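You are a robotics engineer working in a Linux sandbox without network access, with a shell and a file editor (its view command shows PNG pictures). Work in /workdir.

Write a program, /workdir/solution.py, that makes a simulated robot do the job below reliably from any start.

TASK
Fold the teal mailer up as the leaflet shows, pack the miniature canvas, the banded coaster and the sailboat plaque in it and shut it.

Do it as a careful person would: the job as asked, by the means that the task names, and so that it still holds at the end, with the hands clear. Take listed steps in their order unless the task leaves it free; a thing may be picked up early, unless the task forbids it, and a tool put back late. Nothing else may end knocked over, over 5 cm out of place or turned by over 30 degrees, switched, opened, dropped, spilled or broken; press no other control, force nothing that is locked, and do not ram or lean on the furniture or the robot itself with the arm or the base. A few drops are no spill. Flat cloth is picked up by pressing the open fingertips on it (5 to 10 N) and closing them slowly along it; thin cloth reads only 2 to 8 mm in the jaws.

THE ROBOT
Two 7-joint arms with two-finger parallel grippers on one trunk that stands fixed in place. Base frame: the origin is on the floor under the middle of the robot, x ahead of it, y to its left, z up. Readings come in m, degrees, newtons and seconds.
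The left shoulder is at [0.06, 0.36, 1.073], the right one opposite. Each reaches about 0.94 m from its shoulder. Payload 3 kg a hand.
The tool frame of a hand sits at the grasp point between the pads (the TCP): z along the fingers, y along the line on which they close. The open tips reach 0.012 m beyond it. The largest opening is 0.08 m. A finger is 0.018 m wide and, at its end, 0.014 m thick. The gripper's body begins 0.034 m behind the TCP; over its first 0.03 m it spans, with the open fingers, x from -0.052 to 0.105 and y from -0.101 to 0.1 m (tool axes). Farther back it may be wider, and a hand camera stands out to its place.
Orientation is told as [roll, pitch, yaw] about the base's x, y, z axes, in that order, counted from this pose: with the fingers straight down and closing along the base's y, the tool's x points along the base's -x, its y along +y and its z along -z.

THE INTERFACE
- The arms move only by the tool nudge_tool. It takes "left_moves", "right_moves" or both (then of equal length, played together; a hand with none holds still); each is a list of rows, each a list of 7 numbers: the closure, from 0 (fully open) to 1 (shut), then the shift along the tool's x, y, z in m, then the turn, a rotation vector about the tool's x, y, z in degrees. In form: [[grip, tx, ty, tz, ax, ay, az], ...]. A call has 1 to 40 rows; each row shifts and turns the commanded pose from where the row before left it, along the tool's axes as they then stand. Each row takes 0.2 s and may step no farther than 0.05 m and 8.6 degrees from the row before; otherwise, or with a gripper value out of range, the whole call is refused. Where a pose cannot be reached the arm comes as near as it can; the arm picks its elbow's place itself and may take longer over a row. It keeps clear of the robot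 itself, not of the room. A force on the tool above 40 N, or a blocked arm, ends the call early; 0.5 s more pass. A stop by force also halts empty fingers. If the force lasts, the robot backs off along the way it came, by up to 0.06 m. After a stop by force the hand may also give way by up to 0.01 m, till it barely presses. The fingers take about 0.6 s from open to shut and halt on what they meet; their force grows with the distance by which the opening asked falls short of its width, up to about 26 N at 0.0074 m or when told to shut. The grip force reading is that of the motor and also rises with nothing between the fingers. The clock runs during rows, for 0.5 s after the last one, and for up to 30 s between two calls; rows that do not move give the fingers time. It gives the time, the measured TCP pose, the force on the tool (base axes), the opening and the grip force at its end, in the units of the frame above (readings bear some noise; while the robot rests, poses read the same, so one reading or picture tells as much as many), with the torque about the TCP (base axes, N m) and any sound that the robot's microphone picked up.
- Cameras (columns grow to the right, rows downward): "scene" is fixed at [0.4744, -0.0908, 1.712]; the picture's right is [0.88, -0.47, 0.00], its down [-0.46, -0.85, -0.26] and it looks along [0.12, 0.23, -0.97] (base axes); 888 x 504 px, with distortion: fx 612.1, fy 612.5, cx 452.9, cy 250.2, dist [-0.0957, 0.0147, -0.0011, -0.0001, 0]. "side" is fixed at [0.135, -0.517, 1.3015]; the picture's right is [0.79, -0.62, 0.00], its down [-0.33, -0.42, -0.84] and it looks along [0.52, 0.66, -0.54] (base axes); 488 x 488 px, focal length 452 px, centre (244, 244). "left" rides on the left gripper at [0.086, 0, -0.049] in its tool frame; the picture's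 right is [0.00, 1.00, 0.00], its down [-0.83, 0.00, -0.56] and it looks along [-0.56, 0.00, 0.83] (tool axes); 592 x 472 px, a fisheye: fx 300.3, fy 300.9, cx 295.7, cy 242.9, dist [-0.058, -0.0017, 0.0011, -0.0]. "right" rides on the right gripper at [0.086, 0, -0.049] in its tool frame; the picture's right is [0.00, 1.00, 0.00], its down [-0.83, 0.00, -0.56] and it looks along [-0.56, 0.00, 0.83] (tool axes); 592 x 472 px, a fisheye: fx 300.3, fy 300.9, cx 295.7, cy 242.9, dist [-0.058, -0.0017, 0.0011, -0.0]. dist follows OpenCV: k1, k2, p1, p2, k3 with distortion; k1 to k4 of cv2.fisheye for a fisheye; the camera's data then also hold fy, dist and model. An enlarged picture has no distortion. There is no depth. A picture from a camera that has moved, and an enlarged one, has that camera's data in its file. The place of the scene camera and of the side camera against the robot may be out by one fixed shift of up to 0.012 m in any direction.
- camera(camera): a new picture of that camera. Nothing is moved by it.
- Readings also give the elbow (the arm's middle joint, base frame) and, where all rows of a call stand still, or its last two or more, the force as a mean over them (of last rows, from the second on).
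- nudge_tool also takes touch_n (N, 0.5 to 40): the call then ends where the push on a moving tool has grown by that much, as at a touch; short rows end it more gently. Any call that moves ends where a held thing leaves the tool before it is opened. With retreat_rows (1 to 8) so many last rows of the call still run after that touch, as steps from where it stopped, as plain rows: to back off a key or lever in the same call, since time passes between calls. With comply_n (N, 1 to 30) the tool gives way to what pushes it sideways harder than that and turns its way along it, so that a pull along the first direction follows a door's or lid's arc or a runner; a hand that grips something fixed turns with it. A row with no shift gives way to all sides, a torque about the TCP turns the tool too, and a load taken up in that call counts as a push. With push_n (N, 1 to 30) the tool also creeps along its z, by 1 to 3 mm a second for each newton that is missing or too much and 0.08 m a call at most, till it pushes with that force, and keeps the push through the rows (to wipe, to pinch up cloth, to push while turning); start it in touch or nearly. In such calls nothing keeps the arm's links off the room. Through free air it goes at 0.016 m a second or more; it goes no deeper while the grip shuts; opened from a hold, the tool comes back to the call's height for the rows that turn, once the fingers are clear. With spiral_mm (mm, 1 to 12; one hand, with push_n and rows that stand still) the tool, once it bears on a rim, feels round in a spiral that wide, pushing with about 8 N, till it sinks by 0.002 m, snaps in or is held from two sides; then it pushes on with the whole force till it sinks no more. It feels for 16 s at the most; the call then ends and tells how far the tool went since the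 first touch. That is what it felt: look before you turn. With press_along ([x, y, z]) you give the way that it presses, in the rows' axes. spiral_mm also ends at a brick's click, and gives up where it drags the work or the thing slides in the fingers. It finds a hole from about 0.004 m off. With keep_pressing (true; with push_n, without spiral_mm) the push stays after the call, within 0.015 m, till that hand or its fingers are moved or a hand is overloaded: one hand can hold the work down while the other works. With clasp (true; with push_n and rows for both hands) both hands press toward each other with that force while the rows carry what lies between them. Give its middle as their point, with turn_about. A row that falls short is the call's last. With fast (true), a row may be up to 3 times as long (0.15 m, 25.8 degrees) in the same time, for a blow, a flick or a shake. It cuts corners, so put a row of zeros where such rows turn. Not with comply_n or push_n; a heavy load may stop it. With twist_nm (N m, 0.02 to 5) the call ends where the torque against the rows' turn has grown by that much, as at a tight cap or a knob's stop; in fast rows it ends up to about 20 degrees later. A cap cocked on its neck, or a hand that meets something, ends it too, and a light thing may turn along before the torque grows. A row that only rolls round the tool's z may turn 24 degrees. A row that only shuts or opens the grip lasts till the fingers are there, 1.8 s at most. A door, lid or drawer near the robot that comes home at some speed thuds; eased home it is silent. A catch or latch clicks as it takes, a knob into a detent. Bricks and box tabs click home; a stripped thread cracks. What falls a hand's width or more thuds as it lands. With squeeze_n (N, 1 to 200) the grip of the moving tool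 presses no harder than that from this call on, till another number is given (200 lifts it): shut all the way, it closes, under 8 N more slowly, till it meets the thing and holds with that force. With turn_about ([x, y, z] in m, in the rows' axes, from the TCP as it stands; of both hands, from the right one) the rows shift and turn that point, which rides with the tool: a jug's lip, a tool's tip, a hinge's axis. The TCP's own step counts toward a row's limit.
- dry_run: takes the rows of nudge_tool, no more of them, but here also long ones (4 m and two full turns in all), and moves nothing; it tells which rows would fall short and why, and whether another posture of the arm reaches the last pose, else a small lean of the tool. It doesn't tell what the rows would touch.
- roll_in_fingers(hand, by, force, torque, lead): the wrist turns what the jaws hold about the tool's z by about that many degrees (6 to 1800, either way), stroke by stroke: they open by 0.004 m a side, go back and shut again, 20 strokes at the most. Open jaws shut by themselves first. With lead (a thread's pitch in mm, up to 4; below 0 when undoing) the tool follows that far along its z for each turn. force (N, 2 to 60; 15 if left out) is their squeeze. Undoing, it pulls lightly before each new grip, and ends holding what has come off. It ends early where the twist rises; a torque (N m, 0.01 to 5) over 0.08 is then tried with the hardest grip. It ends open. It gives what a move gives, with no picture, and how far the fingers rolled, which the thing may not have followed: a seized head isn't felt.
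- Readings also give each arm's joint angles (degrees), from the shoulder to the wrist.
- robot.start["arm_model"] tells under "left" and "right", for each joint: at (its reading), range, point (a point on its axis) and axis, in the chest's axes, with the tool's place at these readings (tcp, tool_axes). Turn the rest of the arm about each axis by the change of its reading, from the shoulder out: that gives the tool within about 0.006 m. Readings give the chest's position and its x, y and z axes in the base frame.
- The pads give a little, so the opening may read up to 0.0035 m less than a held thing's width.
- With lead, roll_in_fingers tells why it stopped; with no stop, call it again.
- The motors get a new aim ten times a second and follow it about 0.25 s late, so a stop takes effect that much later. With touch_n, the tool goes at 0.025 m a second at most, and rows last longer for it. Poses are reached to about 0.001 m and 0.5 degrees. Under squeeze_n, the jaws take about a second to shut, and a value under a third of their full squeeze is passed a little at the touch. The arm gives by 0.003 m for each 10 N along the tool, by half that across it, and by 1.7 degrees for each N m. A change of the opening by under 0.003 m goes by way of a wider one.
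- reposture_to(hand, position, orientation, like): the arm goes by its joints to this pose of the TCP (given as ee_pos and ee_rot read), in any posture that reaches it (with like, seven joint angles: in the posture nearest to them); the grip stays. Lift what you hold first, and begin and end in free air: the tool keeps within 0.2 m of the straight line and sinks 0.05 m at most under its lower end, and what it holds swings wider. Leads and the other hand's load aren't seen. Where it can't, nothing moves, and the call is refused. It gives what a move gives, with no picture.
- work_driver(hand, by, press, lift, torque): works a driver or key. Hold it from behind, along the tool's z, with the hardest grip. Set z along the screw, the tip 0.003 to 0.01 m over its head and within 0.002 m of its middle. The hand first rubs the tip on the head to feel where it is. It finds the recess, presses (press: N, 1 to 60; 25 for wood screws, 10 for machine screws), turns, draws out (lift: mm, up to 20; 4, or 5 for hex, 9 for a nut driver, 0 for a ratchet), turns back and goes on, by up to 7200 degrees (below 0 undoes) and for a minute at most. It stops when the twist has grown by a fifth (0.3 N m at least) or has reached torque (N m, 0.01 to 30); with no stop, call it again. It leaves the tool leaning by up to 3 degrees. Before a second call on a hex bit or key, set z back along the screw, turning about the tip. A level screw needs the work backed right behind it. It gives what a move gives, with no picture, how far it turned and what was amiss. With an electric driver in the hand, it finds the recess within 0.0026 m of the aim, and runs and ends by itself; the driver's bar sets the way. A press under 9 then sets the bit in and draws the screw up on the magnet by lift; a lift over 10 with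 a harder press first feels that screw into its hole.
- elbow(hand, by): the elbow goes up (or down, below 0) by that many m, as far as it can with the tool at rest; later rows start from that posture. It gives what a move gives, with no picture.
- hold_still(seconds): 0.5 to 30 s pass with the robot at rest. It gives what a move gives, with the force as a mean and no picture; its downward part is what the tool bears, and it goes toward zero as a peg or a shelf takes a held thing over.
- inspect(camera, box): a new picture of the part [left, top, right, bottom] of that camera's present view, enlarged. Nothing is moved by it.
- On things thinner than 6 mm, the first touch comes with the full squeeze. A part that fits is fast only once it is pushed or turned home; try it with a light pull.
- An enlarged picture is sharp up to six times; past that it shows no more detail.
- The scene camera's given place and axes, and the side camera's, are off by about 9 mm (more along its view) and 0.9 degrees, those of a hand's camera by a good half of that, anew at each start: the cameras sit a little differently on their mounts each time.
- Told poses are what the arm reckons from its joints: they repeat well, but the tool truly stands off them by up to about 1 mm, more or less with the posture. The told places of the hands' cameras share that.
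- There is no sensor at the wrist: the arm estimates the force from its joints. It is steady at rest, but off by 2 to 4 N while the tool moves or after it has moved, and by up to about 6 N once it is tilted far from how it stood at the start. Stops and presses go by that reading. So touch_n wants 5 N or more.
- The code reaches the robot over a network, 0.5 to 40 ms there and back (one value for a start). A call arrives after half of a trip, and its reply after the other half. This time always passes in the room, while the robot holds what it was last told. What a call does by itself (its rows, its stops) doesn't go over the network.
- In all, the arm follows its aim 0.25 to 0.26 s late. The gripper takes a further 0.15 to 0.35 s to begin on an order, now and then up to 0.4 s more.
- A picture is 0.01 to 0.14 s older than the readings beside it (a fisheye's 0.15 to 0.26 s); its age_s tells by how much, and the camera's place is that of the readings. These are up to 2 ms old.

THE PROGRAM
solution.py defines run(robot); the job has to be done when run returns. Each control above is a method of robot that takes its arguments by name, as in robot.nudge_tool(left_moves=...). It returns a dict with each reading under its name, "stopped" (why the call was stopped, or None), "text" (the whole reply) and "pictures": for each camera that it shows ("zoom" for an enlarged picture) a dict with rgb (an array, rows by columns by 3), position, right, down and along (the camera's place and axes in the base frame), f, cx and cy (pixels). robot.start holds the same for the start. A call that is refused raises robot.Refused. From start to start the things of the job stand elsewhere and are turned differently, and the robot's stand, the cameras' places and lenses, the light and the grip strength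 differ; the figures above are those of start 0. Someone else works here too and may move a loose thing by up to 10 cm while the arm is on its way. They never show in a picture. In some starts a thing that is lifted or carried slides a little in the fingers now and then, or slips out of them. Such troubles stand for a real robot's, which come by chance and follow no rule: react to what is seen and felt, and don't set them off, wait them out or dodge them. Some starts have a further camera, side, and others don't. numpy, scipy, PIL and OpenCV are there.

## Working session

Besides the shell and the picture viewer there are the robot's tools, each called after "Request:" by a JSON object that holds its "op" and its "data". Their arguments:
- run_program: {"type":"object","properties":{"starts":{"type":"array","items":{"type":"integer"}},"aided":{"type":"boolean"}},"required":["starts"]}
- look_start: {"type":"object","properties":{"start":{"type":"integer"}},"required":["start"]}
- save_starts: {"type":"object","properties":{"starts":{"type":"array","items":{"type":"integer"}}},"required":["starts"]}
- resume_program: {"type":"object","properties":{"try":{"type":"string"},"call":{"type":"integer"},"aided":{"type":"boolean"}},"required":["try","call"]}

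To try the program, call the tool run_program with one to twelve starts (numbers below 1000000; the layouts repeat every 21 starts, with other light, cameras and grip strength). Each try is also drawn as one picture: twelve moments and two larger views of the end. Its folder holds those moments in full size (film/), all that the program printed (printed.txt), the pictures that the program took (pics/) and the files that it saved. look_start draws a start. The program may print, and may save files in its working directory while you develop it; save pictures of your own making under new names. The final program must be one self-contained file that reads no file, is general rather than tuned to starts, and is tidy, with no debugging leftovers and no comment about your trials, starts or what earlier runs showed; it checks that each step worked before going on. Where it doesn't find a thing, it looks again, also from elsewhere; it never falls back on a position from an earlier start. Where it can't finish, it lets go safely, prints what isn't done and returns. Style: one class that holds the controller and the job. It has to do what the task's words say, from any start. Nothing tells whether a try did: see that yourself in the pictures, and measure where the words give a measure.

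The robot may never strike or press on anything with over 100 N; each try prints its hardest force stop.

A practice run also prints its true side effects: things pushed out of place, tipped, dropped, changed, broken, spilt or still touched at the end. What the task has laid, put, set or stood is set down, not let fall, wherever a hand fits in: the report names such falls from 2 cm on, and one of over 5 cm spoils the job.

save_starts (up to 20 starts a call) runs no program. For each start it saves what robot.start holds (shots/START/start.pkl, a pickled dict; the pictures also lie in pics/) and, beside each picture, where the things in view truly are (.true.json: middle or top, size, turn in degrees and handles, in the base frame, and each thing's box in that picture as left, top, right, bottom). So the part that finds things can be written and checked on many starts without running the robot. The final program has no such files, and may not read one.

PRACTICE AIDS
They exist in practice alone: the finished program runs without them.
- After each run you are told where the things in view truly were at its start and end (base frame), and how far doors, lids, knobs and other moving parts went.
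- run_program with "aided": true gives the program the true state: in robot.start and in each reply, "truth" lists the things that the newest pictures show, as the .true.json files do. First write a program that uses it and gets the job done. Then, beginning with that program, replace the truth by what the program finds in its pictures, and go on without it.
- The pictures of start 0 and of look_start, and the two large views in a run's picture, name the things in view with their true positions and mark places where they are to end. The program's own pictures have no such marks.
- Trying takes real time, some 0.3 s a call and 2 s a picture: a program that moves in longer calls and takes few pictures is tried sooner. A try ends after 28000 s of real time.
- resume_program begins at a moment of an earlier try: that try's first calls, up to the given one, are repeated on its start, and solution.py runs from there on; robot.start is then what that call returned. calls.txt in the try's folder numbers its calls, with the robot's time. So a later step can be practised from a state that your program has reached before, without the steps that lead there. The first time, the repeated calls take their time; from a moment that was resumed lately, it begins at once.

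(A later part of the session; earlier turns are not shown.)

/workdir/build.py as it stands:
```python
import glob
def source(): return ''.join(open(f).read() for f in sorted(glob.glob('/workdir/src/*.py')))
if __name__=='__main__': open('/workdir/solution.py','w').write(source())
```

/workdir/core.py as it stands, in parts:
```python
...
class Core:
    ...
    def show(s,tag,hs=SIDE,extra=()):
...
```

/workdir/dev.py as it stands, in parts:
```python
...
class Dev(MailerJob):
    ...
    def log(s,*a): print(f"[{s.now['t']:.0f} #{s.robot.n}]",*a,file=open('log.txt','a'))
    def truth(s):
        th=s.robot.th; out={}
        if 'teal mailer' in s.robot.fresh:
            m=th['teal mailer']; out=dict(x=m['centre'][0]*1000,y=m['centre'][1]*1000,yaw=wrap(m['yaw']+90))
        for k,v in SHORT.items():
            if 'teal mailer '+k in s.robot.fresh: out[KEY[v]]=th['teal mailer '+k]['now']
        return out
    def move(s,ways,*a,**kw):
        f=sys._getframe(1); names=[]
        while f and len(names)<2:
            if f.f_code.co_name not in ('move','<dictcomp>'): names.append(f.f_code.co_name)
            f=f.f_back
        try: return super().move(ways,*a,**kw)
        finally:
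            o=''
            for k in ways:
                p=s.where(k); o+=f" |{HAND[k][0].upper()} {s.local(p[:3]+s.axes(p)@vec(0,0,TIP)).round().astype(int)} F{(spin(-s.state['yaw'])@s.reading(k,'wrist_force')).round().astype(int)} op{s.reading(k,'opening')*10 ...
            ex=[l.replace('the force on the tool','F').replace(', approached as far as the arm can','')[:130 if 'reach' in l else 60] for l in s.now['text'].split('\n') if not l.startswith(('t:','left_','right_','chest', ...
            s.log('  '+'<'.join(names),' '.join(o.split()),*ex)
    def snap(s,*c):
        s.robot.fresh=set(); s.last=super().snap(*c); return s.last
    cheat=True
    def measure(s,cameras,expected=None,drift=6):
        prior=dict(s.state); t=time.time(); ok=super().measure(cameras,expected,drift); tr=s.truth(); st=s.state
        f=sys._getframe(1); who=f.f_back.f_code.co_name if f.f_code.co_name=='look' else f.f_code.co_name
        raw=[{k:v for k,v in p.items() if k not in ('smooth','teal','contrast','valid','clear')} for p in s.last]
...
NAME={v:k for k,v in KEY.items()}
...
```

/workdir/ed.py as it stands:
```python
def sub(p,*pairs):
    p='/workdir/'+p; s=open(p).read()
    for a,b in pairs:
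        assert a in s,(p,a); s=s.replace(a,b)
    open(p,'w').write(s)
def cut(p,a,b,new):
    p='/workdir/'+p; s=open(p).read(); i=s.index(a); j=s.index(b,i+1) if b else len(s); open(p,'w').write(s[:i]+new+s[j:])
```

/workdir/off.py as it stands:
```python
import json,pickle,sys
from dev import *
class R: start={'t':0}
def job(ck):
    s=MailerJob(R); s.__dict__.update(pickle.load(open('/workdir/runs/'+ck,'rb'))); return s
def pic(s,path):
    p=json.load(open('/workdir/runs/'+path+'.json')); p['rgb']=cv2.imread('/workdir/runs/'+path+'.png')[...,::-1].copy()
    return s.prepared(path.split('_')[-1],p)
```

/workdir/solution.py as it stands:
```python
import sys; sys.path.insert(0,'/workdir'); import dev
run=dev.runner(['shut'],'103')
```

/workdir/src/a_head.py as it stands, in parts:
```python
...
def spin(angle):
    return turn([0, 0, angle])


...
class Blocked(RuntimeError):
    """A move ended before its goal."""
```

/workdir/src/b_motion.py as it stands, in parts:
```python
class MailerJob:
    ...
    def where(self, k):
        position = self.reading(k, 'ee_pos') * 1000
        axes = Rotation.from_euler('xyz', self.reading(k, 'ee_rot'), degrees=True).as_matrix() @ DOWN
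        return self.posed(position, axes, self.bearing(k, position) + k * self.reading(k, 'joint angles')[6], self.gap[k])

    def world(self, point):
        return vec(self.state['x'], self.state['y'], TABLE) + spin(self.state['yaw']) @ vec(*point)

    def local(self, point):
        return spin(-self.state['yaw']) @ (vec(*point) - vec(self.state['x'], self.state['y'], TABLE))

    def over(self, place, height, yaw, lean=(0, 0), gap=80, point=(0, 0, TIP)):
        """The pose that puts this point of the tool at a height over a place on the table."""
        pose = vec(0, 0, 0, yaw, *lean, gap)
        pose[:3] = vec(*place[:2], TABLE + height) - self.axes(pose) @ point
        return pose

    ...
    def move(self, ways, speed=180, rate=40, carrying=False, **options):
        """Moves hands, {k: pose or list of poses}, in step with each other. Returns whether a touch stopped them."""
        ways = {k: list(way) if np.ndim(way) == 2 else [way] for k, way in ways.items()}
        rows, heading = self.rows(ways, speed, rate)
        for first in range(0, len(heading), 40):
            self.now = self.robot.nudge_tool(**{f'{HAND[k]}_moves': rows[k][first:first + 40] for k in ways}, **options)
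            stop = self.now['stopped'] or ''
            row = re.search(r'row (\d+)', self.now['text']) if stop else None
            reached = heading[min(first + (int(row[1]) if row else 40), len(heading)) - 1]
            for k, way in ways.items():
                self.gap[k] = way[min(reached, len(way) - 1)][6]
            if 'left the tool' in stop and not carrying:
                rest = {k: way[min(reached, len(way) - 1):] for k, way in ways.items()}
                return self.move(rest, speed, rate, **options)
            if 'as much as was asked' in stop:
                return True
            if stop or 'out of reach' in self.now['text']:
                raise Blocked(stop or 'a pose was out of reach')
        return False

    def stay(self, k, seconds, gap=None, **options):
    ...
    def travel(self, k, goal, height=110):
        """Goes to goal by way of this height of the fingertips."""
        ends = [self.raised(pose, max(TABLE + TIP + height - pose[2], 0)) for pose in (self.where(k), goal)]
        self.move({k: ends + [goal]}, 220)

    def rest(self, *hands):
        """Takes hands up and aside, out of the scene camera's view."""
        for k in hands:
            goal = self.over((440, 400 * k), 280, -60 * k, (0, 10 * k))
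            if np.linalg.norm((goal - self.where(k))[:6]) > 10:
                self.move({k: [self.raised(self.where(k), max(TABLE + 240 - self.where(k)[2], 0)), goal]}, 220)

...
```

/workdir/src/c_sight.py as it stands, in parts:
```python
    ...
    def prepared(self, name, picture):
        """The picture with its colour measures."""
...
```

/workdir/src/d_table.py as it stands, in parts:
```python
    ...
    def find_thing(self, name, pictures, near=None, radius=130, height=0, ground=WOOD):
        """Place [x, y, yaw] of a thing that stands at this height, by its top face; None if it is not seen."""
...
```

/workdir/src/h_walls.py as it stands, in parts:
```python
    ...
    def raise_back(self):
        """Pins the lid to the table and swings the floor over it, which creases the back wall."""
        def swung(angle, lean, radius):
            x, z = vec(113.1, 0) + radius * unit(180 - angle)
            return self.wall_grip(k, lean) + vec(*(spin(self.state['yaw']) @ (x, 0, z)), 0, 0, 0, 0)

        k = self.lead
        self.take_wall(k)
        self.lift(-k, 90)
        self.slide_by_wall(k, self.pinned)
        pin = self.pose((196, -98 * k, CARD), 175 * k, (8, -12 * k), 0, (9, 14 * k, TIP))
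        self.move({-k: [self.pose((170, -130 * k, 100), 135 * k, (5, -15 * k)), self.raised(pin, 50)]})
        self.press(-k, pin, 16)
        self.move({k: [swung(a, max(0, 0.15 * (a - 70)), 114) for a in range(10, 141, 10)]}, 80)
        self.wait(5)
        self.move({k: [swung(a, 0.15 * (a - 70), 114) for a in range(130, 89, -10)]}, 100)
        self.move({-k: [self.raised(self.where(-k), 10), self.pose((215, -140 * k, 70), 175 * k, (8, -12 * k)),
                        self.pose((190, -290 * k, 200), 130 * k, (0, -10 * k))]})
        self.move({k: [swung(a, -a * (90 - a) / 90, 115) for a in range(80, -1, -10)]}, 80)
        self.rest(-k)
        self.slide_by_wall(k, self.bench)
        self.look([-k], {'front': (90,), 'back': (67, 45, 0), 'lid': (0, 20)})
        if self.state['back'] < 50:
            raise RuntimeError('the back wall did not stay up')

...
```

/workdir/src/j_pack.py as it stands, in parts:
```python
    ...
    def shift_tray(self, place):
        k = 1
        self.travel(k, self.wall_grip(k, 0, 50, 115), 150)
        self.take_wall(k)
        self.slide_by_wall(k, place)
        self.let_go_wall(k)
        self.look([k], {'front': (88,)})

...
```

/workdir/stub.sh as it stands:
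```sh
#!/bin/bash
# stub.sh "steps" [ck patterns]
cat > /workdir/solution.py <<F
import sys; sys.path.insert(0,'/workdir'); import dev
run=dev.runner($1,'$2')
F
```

```bash
cd /workdir; python3 - <<'E'
from ed import *
sub('src/b_motion.py',
('''            if stop or 'out of reach' in self.now['text']:
                raise Blocked(stop or 'a pose was out of reach')
        return False
''','''            if stop:
                raise Blocked(stop)
        if 'out of reach' in self.now['text'] and any(np.linalg.norm((self.where(k) - ways[k][-1])[:3]) > 8 for k in ways):
            raise Blocked('a pose was out of reach')
        return False
'''),
('self.over((440, 400 * k), 280, -60 * k, (0, 10 * k))','self.over((610, 460 * k), 280, -45 * k, (0, 10 * k))'),
('max(TABLE + 240 - self.where(k)[2], 0)','max(TABLE + 265 - self.where(k)[2], 0)'))
sub('src/j_pack.py',('''        k = 1
        self.travel(k,''','''        k = 1
        self.rest(-k)
        self.travel(k,'''))
E
```

```text
(no output)
```

Request:
{"op": "resume_program", "data": {"try": "103_start15", "call": 310, "aided": true}}

```text
start 15: the program ran to its end; ended at 549 s after 62 calls; force stops 0; side effects: none; picture: runs/105_start15/film.png
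truly, at the start (base frame, m): teal mailer middle [0.627, 0.126, 0.741], turned -135.0 degrees; miniature canvas middle [0.643, -0.197, 0.748], turned -137.0 degrees; teal mailer inside top [0.63, 0.124, 0.743], turned -135.0 degrees; banded coaster middle [0.539, -0.149, 0.748], turned 45.0 degrees; sailboat plaque middle [0.46, -0.086, 0.749], turned 117.0 degrees; teal mailer front wall middle [0.567, 0.187, 0.741], turned to 0.0 degrees (shut 90.0, open 0.0); teal mailer left front ear middle [0.648, 0.267, 0.741], turned to -0.0 degrees (shut 90.0, open 0.0); teal mailer left outer wall middle [0.713, 0.213, 0.741], turned to -0.0 degrees (shut 90.0, open 0.0); teal mailer right front ear middle [0.486, 0.104, 0.741], turned to -0.0 degrees (shut 90.0, open 0.0); teal mailer left wall top middle [0.736, 0.236, 0.741], turned to 0.0 degrees (shut 90.0, open 0.0); teal mailer left inner wall middle [0.759, 0.259, 0.741], turned to 0.0 degrees (shut 90.0, open 0.0); teal mailer right outer wall middle [0.541, 0.04, 0.741], turned to -0.0 degrees (shut 90.0, open 0.0); teal mailer back wall middle [0.688, 0.066, 0.741], turned to -0.0 degrees (shut 90.0, open 0.0); teal mailer right lid wing middle [0.675, -0.067, 0.741], turned to 0.0 degrees (shut 90.0, open 0.0); teal mailer left back ear middle [0.768, 0.148, 0.741], turned to 0.0 degrees (shut 90.0, open 0.0); teal mailer right wall top middle [0.518, 0.017, 0.741], turned to 0.0 degrees (shut 90.0, open 0.0)
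truly, at the end (base frame, m): teal mailer middle [0.544, 0.04, 0.741], turned -90.0 degrees; miniature canvas middle [0.536, 0.079, 0.751], turned -179.0 degrees; teal mailer inside top [0.548, 0.04, 0.743], turned -90.0 degrees; banded coaster middle [0.555, -0.002, 0.751], turned 42.0 degrees; sailboat plaque middle [0.508, 0.009, 0.752], turned 88.0 degrees; teal mailer left lid wing middle [0.542, 0.12, 0.816], turned to 93.6 degrees (shut 90.0, open 0.0); teal mailer left wall top middle [0.544, 0.13, 0.8], turned to 82.9 degrees (shut 90.0, open 0.0); teal mailer right lid wing middle [0.541, -0.038, 0.816], turned to 102.6 degrees (shut 90.0, open 0.0); teal mailer right wall top middle [0.543, -0.05, 0.8], turned to 77.3 degrees (shut 90.0, open 0.0); teal mailer tuck flap middle [0.486, 0.04, 0.858], turned to 51.5 degrees (shut 90.0, open 0.0); teal mailer left outer wall middle [0.544, 0.133, 0.771], turned to 89.6 degrees (shut 90.0, open 0.0); teal mailer left inner wall middle [0.544, 0.126, 0.772], turned to 96.3 degrees (shut 90.0, open 0.0); teal mailer right outer wall middle [0.543, -0.054, 0.771], turned to 89.7 degrees (shut 90.0, open 0.0); teal mailer right inner wall middle [0.543, -0.047, 0.772], turned to 101.8 degrees (shut 90.0, open 0.0); teal mailer lid middle [0.555, 0.04, 0.832], turned to 52.0 degrees (shut 90.0, open 0.0); teal mailer front wall middle [0.488, 0.04, 0.77], turned to 91.3 degrees (shut 90.0, open 0.0)
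truly, parts that move: teal mailer front wall turns from 90 (shut) to 0 (open) degrees: 0 at the start, 0 to 91.3 on the way, 91.3 at the end; teal mailer left front ear turns from 90 (shut) to 0 (open) degrees: -0 at the start, -0 to 89.5 on the way, 89.5 at the end; teal mailer left outer wall turns from 90 (shut) to 0 (open) degrees: -0 at the start, -0 to 89.6 on the way, 89.6 at the end; teal mailer right front ear turns from 90 (shut) to 0 (open) degrees: -0 at the start, -0 to 89.5 on the way, 89.5 at the end; teal mailer left wall top turns from 90 (shut) to 0 (open) degrees: 0 at the start, 0 to 83 on the way, 82.9 at the end; teal mailer left inner wall turns from 90 (shut) to 0 (open) degrees: 0 at the start, 0 to 96.3 on the way, 96.3 at the end; teal mailer right outer wall turns from 90 (shut) to 0 (open) degrees: -0 at the start, -0 to 89.7 on the way, 89.7 at the end; teal mailer back wall turns from 90 (shut) to 0 (open) degrees: -0 at the start, -0 to 91.3 on the way, 91.3 at the end
resumed 103_start15/ck_pack_all.pkl 0.4
FAILED shut 549 RuntimeError('the lid did not stay shut')
```

```bash
cd /workdir; grep "^\[" runs/105_start15/log.txt | tail -24 | sed 's/ q\[[^]]*\]//g' | cut -c1-170; grep -n -A32 "def .*lid\|def .*shut" steps.py | tail -75
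```

```text
[511 #346]   both<clamp_wings |L [ 71 49 129] F[-6 2 1] op7.4 |R [ 72 -51 129] F[ 4 -3 0] op5.9
[514 #347]   let_go_wing<shut |L [ 47 131 131] F[ 0 -1 -3] op70.2
[517 #348]   fold_tuck<shut |L [127 0 200] F[1 1 1] op40.2
[520 #349]   fold_tuck<shut |L [ 59 -1 164] F[3 1 6] op40.2
[521 #350]   fold_tuck<shut |L [ 58 0 155] F[ 0 -1 6] op40.2
[524 #351]   let_go_wing<shut |R [ 48 -131 132] F[ 2 -1 0] op70.2
[525 #352]   shut<<module> |R [ 1 -260 180] F[ 2 -2 0] op70.2
[527 #353]   lower_lid<shut |L [ 29 0 148] F[0 2 5] op43.3
[528 #354]   lower_lid<shut |L [ 19 0 145] F[ 2 -1 3] op39.4
[530 #355]   lower_lid<shut |L [ 0 0 131] F[1 0 7] op37.1
[532 #356]   lower_lid<shut |L [-15 0 113] F[ 0 -1 9] op39.0
[533 #357]   lower_lid<shut |L [-24 0 95] F[0 0 6] op39.8
[534 #358]   lower_lid<shut |L [-26 0 87] F[-1 2 8] op40.6
[536 #360]   lower_lid<shut |L [-29 0 77] F[ 0 -2 5] op40.2
[536 #360]   lower_lid<shut |L [-29 0 77] F[ 0 -2 5] op40.2
[538 #361]   lower_lid<shut |L [-42 -1 79] F[ 0 -1 4] op60.1
[538 #362]   lower_lid<shut |L [-44 2 75] F[ 1 -1 6] op60.1
[539 #363]   lower_lid<shut |L [-44 -1 72] F[1 0 5] op60.1
[541 #364]   lower_lid<shut |L [-44 -1 69] F[1 1 6] op60.1 stopped in row 7 (left hand): F changed by as much as was as
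[545 #366]   lift<lower_lid |L [-44 -1 76] F[2 0 4] op60.1
[546 #367]   lift<lower_lid |L [-45 0 140] F[1 0 2] op60.1
[548 #368]   look<shut |L [-31 179 190] F[0 1 2] op80.0 |R [ -30 -179 190] F[ 0 -1 0] op80.0
[549 #372] FIT shut True x=543 y=39 yaw=-0 F=88(-3) lid=51 eLB=87(-3) eLF=85(-4) wR=95(-7) tuck=88(+37)
[549 #372] Traceback (most recent call last):
227-    s.move(both(lambda k:[wing_push(s,k,102,54,34,off=15),s.raised(wing_push(s,k,102,54,34,off=80),60)]),60); s.cam(L); s.cam(R); s.cam('scene'); s.show('off')
228-def wing_push(s,k,w,th=0,v=49,u=78,off=0,B=84):
229-    return s.pose(lid_point(th,u,v*cs(w)[1],k*(83.5+49*cs(w)[0]*(w<90)+v*cs(w)[0]*(w>90)+off),B),-90*k,(0,50*k),0,(-9,0,TIP))
230-def wings_in(s):
231-    s.move(both(lambda k:[wing_push(s,k,22,-3.5,40,off=14)]*2)); s.joints=False
232-    for w,v in ((30,42),(50,42),(70,40),(90,38),(102,36)): s.move(both(lambda k:wing_push(s,k,w,-3.5,v)),50); s.cam(L); s.cam(R); s.show('in')
233-    for th in (15,30,45,54): s.move(both(lambda k:wing_push(s,k,102,th,36,B=88)),50); s.cam(L); s.cam(R); s.show('lid')
234-    s.move(both(lambda k:[wing_push(s,k,102,54,36,off=15,B=88),s.raised(wing_push(s,k,102,54,36,off=80,B=88),60)]),60); s.cam(L); s.cam(R); s.cam('scene'); s.show('off')
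235-def wing_clamp(s,k,y,v,gap,th=-3.5,B=84,u=70):
236-    """v: where the front pad stands ahead of the lid"""
237-    return s.pose(lid_point(th,u,v-gap/2,y*k,B),-90*k,(0,68*k),gap,(0,0,TIP))
238-def wings_crease(s):
239-    W=lambda *a:both(lambda k:wing_clamp(s,k,*a))
240-    s.move(both(lambda k:[wing_clamp(s,k,150,9,48)]*2),tag='at'); s.joints=False
241-    for a in ((130,10,48),(118,25,48),(102,36,48),(86,39,48),(72,36,42),(60,31,36),(50,27,31)): s.move(W(*a),50); s.cam(L); s.cam(R); s.show('in')
242-    s.joints=True
243-    s.move(both(lambda k:[wing_clamp(s,k,50,8,20)*A(1,1,1,1,1,1,0)]*10),50); s.cam(L); s.cam(R); s.show('clamp')
--
280:def shut(s,h=L):
281-    k=SIDE[h]; s.joints=True
282-    s.move({h:[corner(s,h,-7,100,40,up=70),corner(s,h,-7,100,40,up=2)]},tag='above')
283-    for th,t in ((0,100),(8,105),(15,108),(30,108),(45,108),(58,110),(64,110),(71,108)): s.move({h:corner(s,h,th,t)},50); s.cam(h); s.cam('scene'); s.show('lid',[h]); s.joints=False
284-    P=lambda th,lean:s.pose(lid_point(th,74,-1.5,0,86),-90*k,(lean,0),70,(0,35*k,TIP))
285-    for th in (72,80,86): s.move({h:P(th,-15)},30); s.cam(h); s.show('down',[h])
286-    r=s.move({h:P(93,-15)},10,touch_n=15); s.cam(h); s.show('down',[h]); wait(s,3)
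287-    s.lift(h,70); s.cam(h); s.cam('scene'); s.show('off',[h]); wait(s,10); s.cam(h); s.cam('scene'); s.show('later',[h])
288:def shut(s,h=L):
289-    k=SIDE[h]; s.joints=False
290-    s.move({h:[corner(s,h,-7,100,40,up=70),corner(s,h,-7,100,40,up=2)]},tag='above'); c=s.c.copy()
291-    for th,t,dx in ((0,100,0),(8,105,0),(15,108,-3),(30,110,-8),(45,112,-12),(58,114,-14),(64,114,-14),(71,112,-14)):
292-        s.c=c+spin(s.yaw)@A(dx,0,0); s.move({h:corner(s,h,th,t)},50); s.cam(h); s.show('lid',[h])
293-    P=lambda th,lean:s.pose(lid_point(th,74,-1.5,0,86),-90*k,(lean,0),60,(0,30*k,TIP))
294-    for th,lean in ((73,-8),(80,3),(85,8)): s.move({h:P(th,lean)},30); s.cam(h); s.show('down',[h])
295-    r=s.move({h:P(95,8)},10,touch_n=20); s.cam(h); s.show('down',[h]); print(r['text'][-200:]); wait(s,3); s.cam(h); s.show('held',[h])
296-    s.lift(h,70); s.cam(h); s.cam('scene'); s.show('off',[h]); wait(s,10); s.cam(h); s.cam('scene'); s.show('later',[h])
297-def finish(s,h=L):
298-    k=SIDE[h]; o=HAND[-k]; s.joints=False; th=-3.5; B=84
299-    W=lambda *w:both(lambda k:[wing_clamp(s,k,*a,u=66) for a in w]); Wk=lambda k,*w:{HAND[k]:[wing_clamp(s,k,*a,u=66) for a in w]}
300-    s.move(W((150,13,0),(150,13,0)),tag='at')
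301-    s.move(W((131,13,0),(118,26,0),(102,35,0),(88,38,0)),50); s.cam(L); s.cam(R); s.show('in')
302-    s.move(W((88,35,44),(88,35,44)),50); s.cam(L); s.cam(R); s.show('opened')
303-    s.move(W((72,34,41),(60,31,36),(50,27,31)),50); s.cam(L); s.cam(R); s.show('in')
304-    s.move(both(lambda k:[wing_clamp(s,k,50,4.5,6,u=66)*A(1,1,1,1,1,1,0)]*8),50); s.cam(L); s.cam(R); s.show('clamp')
305-    free=((52,30,40),(56,60,70),(56,60,70),(130,60,70))
306-    s.move(Wk(k,*free),60); s.cam(h); s.show('off')
307:    def T(t,r,edge,lam=15): return s.pose(lid_point(th,109.4+r*cs(t)[0]+1.5*cs(t)[1],r*cs(t)[1]-1.5*cs(t)[0],0,B),-90*k,(lam,0),40,(0,-k*(20+edge),TIP))
308-    s.move({h:[s.pose((40,190*k,210),-90*k,(0,45*k),40),s.pose((85,110*k,255),-90*k,(10,15*k),40),s.raised(T(-15,46,14),35),T(-12,44,14)]},tag='behind')
309-    for a in ((10,44,14),(35,45,14),(55,45,14),(75,46,14),(90,35,0),(100,38,0)): s.move({h:T(*a)},60); s.cam(h); s.show('tuck')
310-    s.move({h:corner(s,h,th,106,B=B)},30); s.cam(h); s.show('V')
311-    s.move(Wk(-k,*free),60); s.move({o:s.pose((0,-260*k,180),90*k,(0,-45*k),70)}); s.cam(h); s.cam(o); s.show('off')
312-    for th,t in ((8,106),(15,106),(30,106),(45,106),(58,108),(64,108),(71,106)):
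313-        s.move({h:corner(s,h,th,t,B=88)},50); s.cam(h); s.cam(o); s.show('lid',[h])
314-    P=lambda th,lean:s.pose(lid_point(th,74,-1.5,0,88),-90*k,(lean,0),60,(0,30*k,TIP))
315-    for th,lean in ((73,-8),(80,3),(85,8)): s.move({h:P(th,lean)},30); s.cam(h); s.show('down',[h])
316-    r=s.move({h:P(95,8)},10,touch_n=15); s.cam(h); s.show('down',[h]); print('click' in r['text']); wait(s,5); s.cam(h); s.show('held',[h])
317-    s.lift(h,70); s.cam(h); s.cam('scene'); s.show('off',[h]); wait(s,20); s.cam(h); s.cam('scene'); s.show('later',[h])
318-def finish(s,h=L,u=70):
319-    k=SIDE[h]; o=HAND[-k]; s.joints=False; th=-3.5; B=84
320-    W=lambda *w:both(lambda k:[wing_clamp(s,k,*a,u=u) for a in w]); Wk=lambda k,*w:{HAND[k]:[wing_clamp(s,k,*a,u=u) for a in w]}
321-    s.move(W((150,9,58),(150,9,58)),tag='at')
322-    for a in ((130,10,58),(118,25,58),(102,35,58),(86,37,58),(71,35,58),(70,27,38),(60,28,34),(50,27,30)): s.move(W(a),50); s.cam(L); s.cam(R); s.show('in')
323-    s.move(both(lambda k:[wing_clamp(s,k,50,4.5,6,u=u)*A(1,1,1,1,1,1,0)]*8),50); s.cam(L); s.cam(R); s.show('clamp')
324-    free=((52,30,40),(56,60,70),(56,60,70),(130,60,70))
325-    s.move(Wk(k,*free),60); s.cam(h); s.show('off')
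326:    def T(t,r,edge,lam=15): return s.pose(lid_point(th,109.4+r*cs(t)[0]+1.5*cs(t)[1],r*cs(t)[1]-1.5*cs(t)[0],0,B),-90*k,(lam,0),40,(0,-k*(20+edge),TIP))
327-    s.move({h:[s.pose((40,190*k,210),-90*k,(0,45*k),40),s.pose((85,110*k,255),-90*k,(10,15*k),40),s.raised(T(-15,46,14),35),T(-12,44,14)]},tag='behind')
328-    s.move({h:[T(*a) for a in ((10,44,14),(35,45,14),(55,45,14),(75,46,14),(90,35,0),(100,38,0))]},60); s.cam(h); s.show('tuck')
329-    s.move({h:corner(s,h,th,106,B=B)},30); s.cam(h); s.show('V')
330-    s.move(Wk(-k,*free),60); s.move({o:s.pose((0,-260*k,180),90*k,(0,-45*k),70)}); s.cam(h); s.cam(o); s.show('off')
331-    for th,t in ((8,106),(15,106),(30,106),(45,106),(58,108),(64,108),(71,106)):
332-        s.move({h:corner(s,h,th,t,B=88)},50); s.cam(h); s.cam(o); s.show('lid',[h])
333-    P=lambda th,lean:s.pose(lid_point(th,74,-1.5,0,88),-90*k,(lean,0),60,(0,30*k,TIP))
334-    for th,lean in ((73,-8),(80,3),(85,8)): s.move({h:P(th,lean)},30); s.cam(h); s.show('down',[h])
335-    r=s.move({h:P(95,8)},10,touch_n=15); s.cam(h); s.show('down',[h]); print('click' in r['text']); wait(s,5); s.cam(h); s.show('held',[h])
336-    s.lift(h,70); s.cam(h); s.cam('scene'); s.show('off',[h]); wait(s,20); s.cam(h); s.cam('scene'); s.show('later',[h])
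```

View /workdir/runs/105_start15/film.png

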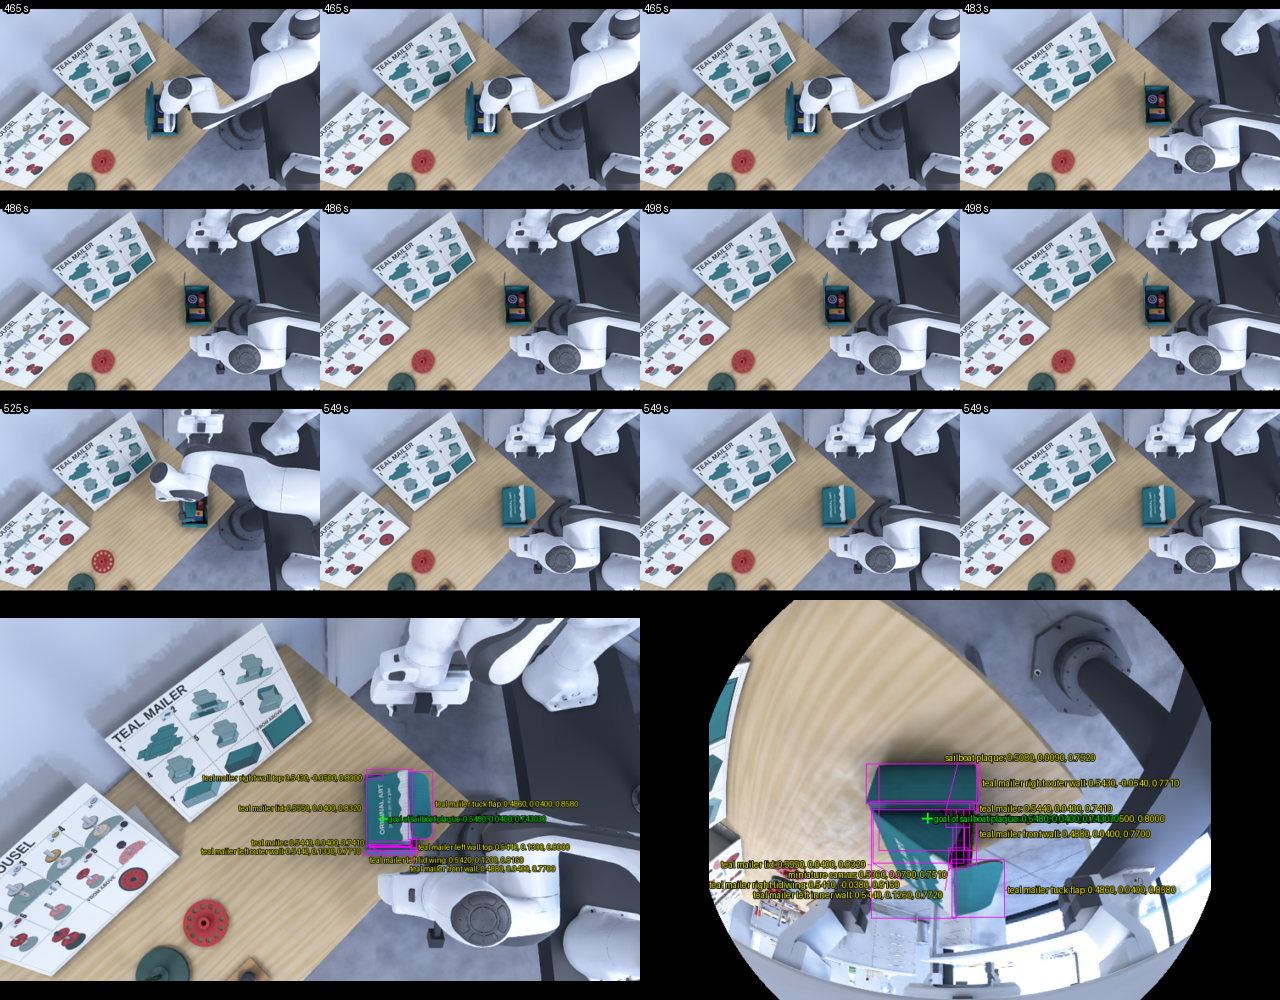

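```bash
cd /workdir; ls runs/105_start15/pics/*.png | xargs -n1 basename | tr '\n' ' '; grep "^\[" runs/105_start15/log.txt | head -26 | sed 's/ q\[[^]]*\]//g' | cut -c1-150; cat > t2.py <<'E'
from off import *
import glob
s=job('103_start15/ck_pack_all.pkl')
for f in sorted(glob.glob('runs/105_start15/look*.pkl')):
    d=pickle.load(open(f,'rb')); s.state=d['fit']; ps=[s.prepared(p['name'],p) for p in d['pictures']]
    for name in THINGS:
        r=s.find_thing(name,ps,s.world((0,0,0)),70,CARD,TEAL); print(f[-12:],name,round(s.score,2),None if r is None else s.local((*r[:2],740))[:2])
E
python3 t2.py
```

```text
357_scene.png 367_left.png 368_scene.png 371_left.png 372_right.png 373_scene.png 381_left.png 382_right.png 383_scene.png 418_left.png 419_right.png 420_scene.png [468 #311]   rest<shift_tray |R [ -67 -540 280] F[ 0 -1 0] op80.0
[471 #312]   travel<shift_tray |L [-57 54 105] F[-1 1 1] op49.9
[472 #313]   pinch<take_wall |L [-58 55 35] F[0 0 4] op49.9
[474 #314]   pinch<take_wall |L [-57 55 35] F[1 0 1] op2.7
[474 #315]   take_wall<shift_tray |L [-56 55 36] F[0 0 3] op2.7
[478 #316]   slide_by_wall<shift_tray |L [-57 54 36] F[0 0 2] op2.7
[480 #317]   let_go_wall<shift_tray |L [-62 126 115] F[0 1 0] op39.8
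[482 #318]   look<shift_tray |L [-30 181 189] F[0 0 0] op80.0
[483 #321] FIT shift_tray True x=527(-3) y=30 yaw=-0 F=91(+2)
[485 #322]   look<shut |L [-30 179 220] F[0 1 1] op80.0 |R [ -30 -179 221] F[1 0 0] op80.0
[486 #326] FIT shut True x=527(-3) y=31 yaw=-0
[489 #327]   both<bend_wings |L [ 71 106 123] F[ 1 0 -2] op49.9 |R [ 71 -107 122] F[ 0 -2 0] op49.9
[490 #328]   both<bend_wings |L [ 70 107 123] F[1 1 0] op2.7 |R [ 71 -106 123] F[ 2 -1 0] op2.7
[492 #329]   both<bend_wings |L [ 50 97 125] F[ 1 -4 4] op2.7 |R [ 51 -98 125] F[1 2 0] op2.7
[494 #330]   both<bend_wings |L [ 61 105 124] F[-1 -2 2] op2.7 |R [ 60 -104 124] F[0 2 0] op2.7
[496 #331]   both<bend_wings |L [ 54 129 161] F[1 0 1] op29.6 |R [ 55 -129 161] F[1 0 0] op29.6
[497 #332]   look<shut |L [-30 180 220] F[1 1 1] op80.0 |R [ -30 -180 220] F[1 0 0] op80.0
[498 #336] FIT shut True x=531 y=32 yaw=0 F=88 wL=25(+2) wR=28(+4)
[500 #337]   both<clamp_wings |L [ 93 150 126] F[-1 1 -3] op58.1 |R [ 93 -150 127] F[ 3 -2 0] op58.1
[502 #338]   both<clamp_wings |L [ 92 131 126] F[-1 3 -3] op58.1 |R [ 91 -130 126] F[ 3 -2 1] op58.1
[502 #339]   both<clamp_wings |L [ 77 118 128] F[-1 4 -4] op58.1 |R [ 78 -119 128] F[ 3 -4 1] op58.1
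[503 #340]   both<clamp_wings |L [ 67 102 129] F[ 0 3 -3] op58.1 |R [ 67 -102 129] F[ 3 -4 1] op58.1
[504 #341]   both<clamp_wings |L [ 64 86 130] F[ 0 4 -2] op58.1 |R [ 65 -86 130] F[ 3 -3 0] op58.1
[505 #342]   both<clamp_wings |L [ 68 71 129] F[-2 2 -4] op58.1 |R [ 67 -71 129] F[ 3 -4 1] op58.1
[506 #343]   both<clamp_wings |L [ 65 70 129] F[-1 2 -3] op38.2 |R [ 66 -70 129] F[ 3 -4 0] op38.2
[508 #344]   both<clamp_wings |L [ 62 60 129] F[-1 2 -3] op33.9 |R [ 62 -60 130] F[ 2 -3 1] op34.3
look0321.pkl coaster 0.73 [ 22.2242 -37.3675]
look0321.pkl plaque 0.82 [-22.3152 -29.6953]
look0321.pkl canvas 0.87 [ 2.2723 38.0143]
look0326.pkl coaster 0.73 [ 21.5114 -38.4936]
look0326.pkl plaque 0.81 [-23.0359 -30.5579]
look0326.pkl canvas 0.87 [ 1.989  37.0006]
look0336.pkl coaster 0.73 [ 18.3264 -37.5852]
look0336.pkl plaque 0.81 [-26.5819 -28.8962]
look0336.pkl canvas 0.87 [-0.3219 38.5019]
look0372.pkl coaster 0.17 None
look0372.pkl plaque 0.28 None
look0372.pkl canvas 0.46 None
```

```bash
cd /workdir; python3 - <<'E'
from ed import *
sub('dev.py',("""            s.log('  '+'<'.join(names),' '.join(o.split()),*ex)
""","""            s.log('  '+'<'.join(names),' '.join(o.split()),*ex)
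            if s.trace:
                s.robot.fresh=set(); keep=s.now
                for c in s.trace.split(): s.robot.camera(camera=c)
                tr=s.truth(); s.log('     TRUE',*[f"{NAME.get(n,n)}={v:.0f}" for n,v in tr.items() if NAME.get(n,n) in s.show.split()],*[f"{n[-6:]}{(spin(-tr['yaw'])@(vec(*s.robot.th[n]['centre'])*1000-vec(tr['x'],tr['y'],740))).round().astype(int)}" for n in s.robot.fresh if n[-6:] in('plaque','canvas','oaster') and 'x' in tr])
    trace=''; show='x y yaw B lid tuck wL wR'
"""))
E
./stub.sh "[lambda s:s.shift_tray(dev.vec(530,30,0)),'look([1,-1],height=220)',lambda s:setattr(s,'trace','scene left'),'shut']" 103
```

```text
(no output)
```

Request:
{"op": "resume_program", "data": {"try": "103_start15", "call": 310, "aided": true}}

```text
start 15: the program ran to its end; ended at 550 s after 140 calls; force stops 0; side effects: none; picture: runs/106_start15/film.png
truly, at the start (base frame, m): teal mailer middle [0.627, 0.126, 0.741], turned -135.0 degrees; miniature canvas middle [0.643, -0.197, 0.748], turned -137.0 degrees; teal mailer inside top [0.63, 0.124, 0.743], turned -135.0 degrees; banded coaster middle [0.539, -0.149, 0.748], turned 45.0 degrees; sailboat plaque middle [0.46, -0.086, 0.749], turned 117.0 degrees; teal mailer front wall middle [0.567, 0.187, 0.741], turned to 0.0 degrees (shut 90.0, open 0.0); teal mailer left front ear middle [0.648, 0.267, 0.741], turned to -0.0 degrees (shut 90.0, open 0.0); teal mailer left outer wall middle [0.713, 0.213, 0.741], turned to -0.0 degrees (shut 90.0, open 0.0); teal mailer right front ear middle [0.486, 0.104, 0.741], turned to -0.0 degrees (shut 90.0, open 0.0); teal mailer left wall top middle [0.736, 0.236, 0.741], turned to 0.0 degrees (shut 90.0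, open 0.0); teal mailer left inner wall middle [0.759, 0.259, 0.741], turned to 0.0 degrees (shut 90.0, open 0.0); teal mailer right outer wall middle [0.541, 0.04, 0.741], turned to -0.0 degrees (shut 90.0, open 0.0); teal mailer back wall middle [0.688, 0.066, 0.741], turned to -0.0 degrees (shut 90.0, open 0.0); teal mailer right lid wing middle [0.675, -0.067, 0.741], turned to 0.0 degrees (shut 90.0, open 0.0); teal mailer left back ear middle [0.768, 0.148, 0.741], turned to 0.0 degrees (shut 90.0, open 0.0); teal mailer right wall top middle [0.518, 0.017, 0.741], turned to 0.0 degrees (shut 90.0, open 0.0)
truly, at the end (base frame, m): teal mailer middle [0.533, 0.035, 0.741], turned -92.0 degrees; miniature canvas middle [0.531, 0.075, 0.751], turned 179.0 degrees; teal mailer inside top [0.537, 0.035, 0.743], turned -92.0 degrees; banded coaster middle [0.548, -0.011, 0.751], turned 41.0 degrees; sailboat plaque middle [0.5, 0.001, 0.752], turned 87.0 degrees; teal mailer left wall top middle [0.537, 0.125, 0.8], turned to 83.0 degrees (shut 90.0, open 0.0); teal mailer right wall top middle [0.529, -0.055, 0.8], turned to 77.4 degrees (shut 90.0, open 0.0); teal mailer left outer wall middle [0.537, 0.128, 0.771], turned to 89.5 degrees (shut 90.0, open 0.0); teal mailer right outer wall middle [0.529, -0.058, 0.771], turned to 89.6 degrees (shut 90.0, open 0.0); teal mailer left lid wing middle [0.538, 0.116, 0.776], turned to 92.9 degrees (shut 90.0, open 0.0); teal mailer left inner wall middle [0.536, 0.121, 0.772], turned to 96.3 degrees (shut 90.0, open 0.0); teal mailer right inner wall middle [0.529, -0.051, 0.772], turned to 101.8 degrees (shut 90.0, open 0.0); teal mailer right lid wing middle [0.531, -0.043, 0.776], turned to 101.6 degrees (shut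 90.0, open 0.0); teal mailer lid middle [0.535, 0.035, 0.797], turned to 92.8 degrees (shut 90.0, open 0.0); teal mailer front wall middle [0.476, 0.037, 0.77], turned to 88.8 degrees (shut 90.0, open 0.0); teal mailer tuck flap middle [0.48, 0.037, 0.769], turned to 86.5 degrees (shut 90.0, open 0.0)
truly, parts that move: teal mailer front wall turns from 90 (shut) to 0 (open) degrees: 0 at the start, 0 to 88.9 on the way, 88.8 at the end; teal mailer left front ear turns from 90 (shut) to 0 (open) degrees: -0 at the start, -0 to 89.5 on the way, 89.5 at the end; teal mailer left outer wall turns from 90 (shut) to 0 (open) degrees: -0 at the start, -0 to 89.5 on the way, 89.5 at the end; teal mailer right front ear turns from 90 (shut) to 0 (open) degrees: -0 at the start, -0 to 89.5 on the way, 89.5 at the end; teal mailer left wall top turns from 90 (shut) to 0 (open) degrees: 0 at the start, 0 to 83 on the way, 83 at the end; teal mailer left inner wall turns from 90 (shut) to 0 (open) degrees: 0 at the start, 0 to 96.3 on the way, 96.3 at the end; teal mailer right outer wall turns from 90 (shut) to 0 (open) degrees: -0 at the start, -0 to 89.7 on the way, 89.6 at the end; teal mailer back wall turns from 90 (shut) to 0 (open) degrees: -0 at the start, -0 to 89.6 on the way, 89.6 at the end
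resumed 103_start15/ck_pack_all.pkl 0.4
OK 550
```

```bash
cd /workdir; cat > tr.sh <<'E'
#!/bin/bash
grep "^\[" /workdir/runs/$1*/log.txt | sed 's/ q\[[^]]*\]//g; s/^\[[0-9]* #\([0-9]*\)\] */\1 /; s/<[a-z_<>]*//' | awk '/TRUE/{sub(/^[0-9]* TRUE/,"  =>");printf "%s",$0;next}{printf "\n%s",substr($0,1,120)}' | tail -${2:-50}
E
chmod +x tr.sh; ./tr.sh 106 42
```

```text
326 CHECKPOINT look1m1height220 326 {'x': 530, 'y': 31, 'yaw': 0, 'Lo': 90, 'Lt': 83, 'Li': 96, 'Ro': 90, 'Rt': 77, 'Ri'
327 look |L [-30 180 220] F[1 1 2] op80.0 |R [ -30 -180 220] F[-1 0 1] op80.0  => x=530 y=31 yaw=0 wL=0 wR=6 tuck=0 canvas[ 0 38 11] oaster[ 20 -37  11] plaque[-24 -30  12]
333 FIT shut True x=529 y=31 yaw=0 lid=-1
334 both |L [ 70 107 123] F[0 3 1] op49.9 |R [ 70 -107 122] F[ 1 -1 1] op49.9  => x=530 y=31 yaw=0 lid=-0 wL=0 wR=6 canvas[ 0 38 11] oaster[ 20 -37  11] plaque[-24 -30  12]
337 both |L [ 70 108 123] F[1 2 0] op2.7 |R [ 70 -106 123] F[ 3 -1 1] op2.7  => x=531 y=32 yaw=0 lid=-1 wL=0 wR=-0 canvas[ 0 37 12] oaster[ 20 -38  11] plaque[-25 -30  12]
340 both |L [ 50 97 126] F[0 1 4] op2.7 |R [ 50 -98 125] F[1 0 0] op2.7  => x=530 y=30 yaw=1 lid=-1 wL=51 wR=52 canvas[ 1 37 12] oaster[ 19 -37  11] plaque[-26 -30  12]
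343 both |L [ 60 105 124] F[0 2 6] op2.7 |R [ 60 -105 125] F[ 0 -4 1] op2.7  => x=530 y=31 yaw=0 lid=-0 wL=24 wR=25 canvas[ 0 37 13] oaster[ 20 -38  12] plaque[-25 -31  14]
346 both |L [ 53 127 160] F[1 0 1] op29.6 |R [ 54 -128 161] F[1 0 0] op29.6  => x=530 y=32 yaw=0 lid=-1 wL=23 wR=23 tuck=0 canvas[ 1 37 11] oaster[ 21 -38  11] plaque[-24 -31  12]
349 look |L [-30 180 222] F[2 1 1] op80.0 |R [ -30 -180 220] F[1 0 0] op80.0  => x=530 y=32 yaw=0 wL=23 wR=23 tuck=0 canvas[ 1 37 11] oaster[ 21 -38  11] plaque[-24 -31  12]
355 FIT shut True x=530 y=31 yaw=1 wL=24 wR=26(+2)
356 both |L [ 91 149 126] F[-2 1 -3] op58.1 |R [ 92 -151 126] F[ 2 -2 1] op58.1  => x=530 y=32 yaw=0 lid=-1 wL=23 wR=23 canvas[ 1 37 11] oaster[ 21 -38  11] plaque[-24 -31  12]
359 both |L [ 91 130 127] F[ 0 4 -4] op58.1 |R [ 91 -130 126] F[ 2 -2 1] op58.1  => x=532 y=32 yaw=0 lid=-1 wL=26 wR=24 canvas[ 1 37 12] oaster[ 20 -37  11] plaque[-25 -30  12]
362 both |L [ 75 118 128] F[-1 4 -3] op58.1 |R [ 75 -118 128] F[ 3 -4 0] op58.1  => x=533 y=31 yaw=0 lid=-1 wL=48 wR=49 canvas[ 1 37 12] oaster[ 20 -37  11] plaque[-24 -30  12]
365 both |L [ 66 102 130] F[ 0 3 -5] op58.1 |R [ 66 -102 130] F[ 3 -4 1] op58.1  => x=534 y=31 yaw=1 lid=-1 wL=70 wR=73 tuck=0 canvas[ 1 37 12] oaster[ 19 -38  11] plaque[-26 -31  12]
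368 both |L [ 64 86 130] F[-1 2 -3] op58.1 |R [ 63 -85 130] F[ 2 -4 1] op58.1  => x=534 y=31 yaw=0 lid=-1 wL=90 wR=92 tuck=0 canvas[ 1 37 12] oaster[ 20 -38  11] plaque[-24 -31  12]
371 both |L [ 66 71 129] F[-2 4 -4] op58.1 |R [ 67 -72 129] F[ 3 -3 0] op58.1  => x=535 y=30 yaw=0 lid=-1 wL=110 wR=113 tuck=0 canvas[ 1 37 12] oaster[ 20 -37  11] plaque[-24 -30  12]
374 both |L [ 64 70 130] F[-2 2 -3] op38.2 |R [ 63 -70 129] F[ 3 -3 -1] op38.2  => x=541 y=32 yaw=0 lid=-0 wL=116 wR=115 tuck=0 canvas[ 0 37 12] oaster[ 21 -38  11] plaque[-25 -31  12]
377 both |L [ 61 60 130] F[-2 3 -3] op34.3 |R [ 61 -60 130] F[ 3 -2 -1] op34.3  => x=537 y=35 yaw=0 lid=0 wL=133 wR=127 tuck=0 canvas[ 1 37 12] oaster[ 21 -38  11] plaque[-24 -31  12]
380 both |L [ 60 49 131] F[ 0 2 -4] op30.0 |R [ 59 -50 130] F[ 1 -3 1] op33.1  => x=535 y=35 yaw=1 B=84 lid=1 wL=146 wR=137 tuck=0 canvas[ 1 37 11] oaster[ 21 -38  11] plaque[-25 -31  12]
383 both |L [ 69 50 129] F[-2 2 -3] op7.0 |R [ 70 -50 129] F[ 3 -2 0] op6.6  => x=539 y=36 yaw=0 B=84 lid=4 wL=172 wR=172 tuck=0 canvas[-2 37 12] oaster[ 20 -39  11] plaque[-26 -31  12]
386 let_go_wing |L [ 46 130 131] F[ 0 0 -2] op69.4  => x=539 y=37 yaw=-1 lid=4 wL=93 wR=172 tuck=0 canvas[-3 38 12] oaster[ 20 -39  11] plaque[-27 -31  12]
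389 fold_tuck |L [127 1 200] F[0 1 3] op39.4  => x=540 y=38 yaw=-2 B=84 lid=4 wL=93 wR=172 tuck=0 canvas[-3 38 12] oaster[ 19 -38  11] plaque[-28 -31  12]
392 fold_tuck |L [ 59 0 166] F[ 5 -2 10] op39.4  => x=542 y=37 yaw=0 B=84 lid=7 wL=93 wR=172 tuck=87 canvas[-4 38 11] oaster[ 18 -39  11] plaque[-30 -31  12]
395 fold_tuck |L [ 57 0 155] F[2 0 5] op39.8  => x=542 y=37 yaw=0 B=84 lid=7 wL=93 wR=172 tuck=101 canvas[-4 38 11] oaster[ 18 -38  11] plaque[-30 -31  12]
398 let_go_wing |R [ 47 -130 132] F[3 0 0] op70.6  => x=533 y=41 yaw=-11 B=85 lid=4 wL=93 wR=103 tuck=107 canvas[-6 37 11] oaster[ 18 -39  11] plaque[-30 -32  12]
401 shut |R [ 0 -260 180] F[ 2 -1 0] op70.6  => x=533 y=41 yaw=-11 B=85 lid=4 wL=93 wR=103 tuck=108 canvas[-6 37 11] oaster[ 18 -39  11] plaque[-30 -32  12]
404 lower_lid |L [ 29 1 149] F[2 0 5] op39.8  => x=530 y=39 yaw=-10 B=87 lid=13 wL=93 wR=103 tuck=107 canvas[-5 38 11] oaster[ 18 -40  11] plaque[-30 -33  12]
407 lower_lid |L [ 19 0 145] F[2 1 7] op39.8  => x=529 y=37 yaw=-10 B=88 lid=16 wL=93 wR=103 tuck=109 canvas[-6 38 11] oaster[ 18 -40  11] plaque[-31 -33  12]
410 lower_lid |L [ -1 -1 131] F[1 1 8] op40.2  => x=528 y=36 yaw=-9 B=90 lid=29 wL=93 wR=103 tuck=113 canvas[-5 38 11] oaster[ 18 -42  11] plaque[-30 -35  12]
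413 lower_lid |L [-15 0 113] F[1 2 7] op40.2  => x=528 y=35 yaw=-8 B=90 lid=44 wL=93 wR=103 tuck=114 canvas[-4 38 11] oaster[ 18 -42  11] plaque[-30 -35  12]
416 lower_lid |L [-23 -1 95] F[-2 2 7] op40.6  => x=531 y=34 yaw=-6 B=90 lid=58 wL=93 wR=103 tuck=112 canvas[-4 39 11] oaster[ 17 -43  11] plaque[-32 -34  12]
419 lower_lid |L [-26 1 86] F[-1 -2 8] op40.6  => x=533 y=35 yaw=-5 B=90 lid=65 wL=93 wR=103 tuck=107 canvas[-4 39 11] oaster[ 17 -43  11] plaque[-31 -35  12]
422 lower_lid |L [-29 1 78] F[-1 -2 6] op40.6  => x=535 y=36 yaw=-3 B=90 lid=71 wL=93 wR=103 tuck=102 canvas[-4 39 11] oaster[ 16 -44  11] plaque[-32 -36  12]
425 lower_lid |L [-41 -1 78] F[0 0 3] op60.5  => x=533 y=35 yaw=-3 lid=74 wL=93 wR=103 tuck=100 canvas[-3 39 11] oaster[ 17 -44  11] plaque[-31 -36  12]
428 lower_lid |L [-44 0 76] F[ 2 -1 7] op60.5  => x=532 y=35 yaw=-3 lid=80 wL=93 wR=103 tuck=97 canvas[-4 40 11] oaster[ 17 -44  11] plaque[-31 -36  12]
431 lower_lid |L [-45 0 72] F[0 0 4] op60.5  => x=532 y=35 yaw=-2 lid=86 wL=93 wR=103 tuck=93 canvas[-3 40 11] oaster[ 17 -44  11] plaque[-32 -35  12]
434 lower_lid |L [-44 -1 63] F[-2 3 15] op59.7  => x=533 y=35 yaw=-2 B=90 lid=93 wL=93 wR=102 tuck=86 canvas[-3 40 11] oaster[ 17 -45  11] plaque[-32 -36  12]
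438 lift |L [-44 0 66] F[1 0 2] op60.5  => x=533 y=35 yaw=-2 lid=93 wL=93 wR=102 tuck=86 canvas[-3 40 11] oaster[ 17 -45  11] plaque[-32 -35  12]
441 lift |L [-44 0 132] F[2 0 4] op60.5  => x=533 y=35 yaw=-2 lid=93 wL=93 wR=102 tuck=86 canvas[-3 40 11] oaster[ 17 -45  11] plaque[-32 -35  12]
444 look |L [-31 179 191] F[0 1 1] op80.0 |R [ -30 -180 190] F[0 0 0] op80.0  => x=533 y=35 yaw=-2 lid=93 wL=93 wR=102 canvas[-3 40 11] oaster[ 17 -45  11] plaque[-32 -35  12]
450 FIT shut True x=531(-2) y=35 yaw=-3 lid=99(+6) wR=95(-7)
450 CHECKPOINT shut 450 {'x': 533, 'y': 35, 'yaw': -2, 'F': 89, 'Lo': 90, 'Lt': 83, 'Li': 96, 'Ro': 90, 'Rt': 77, 'Ri': 
```

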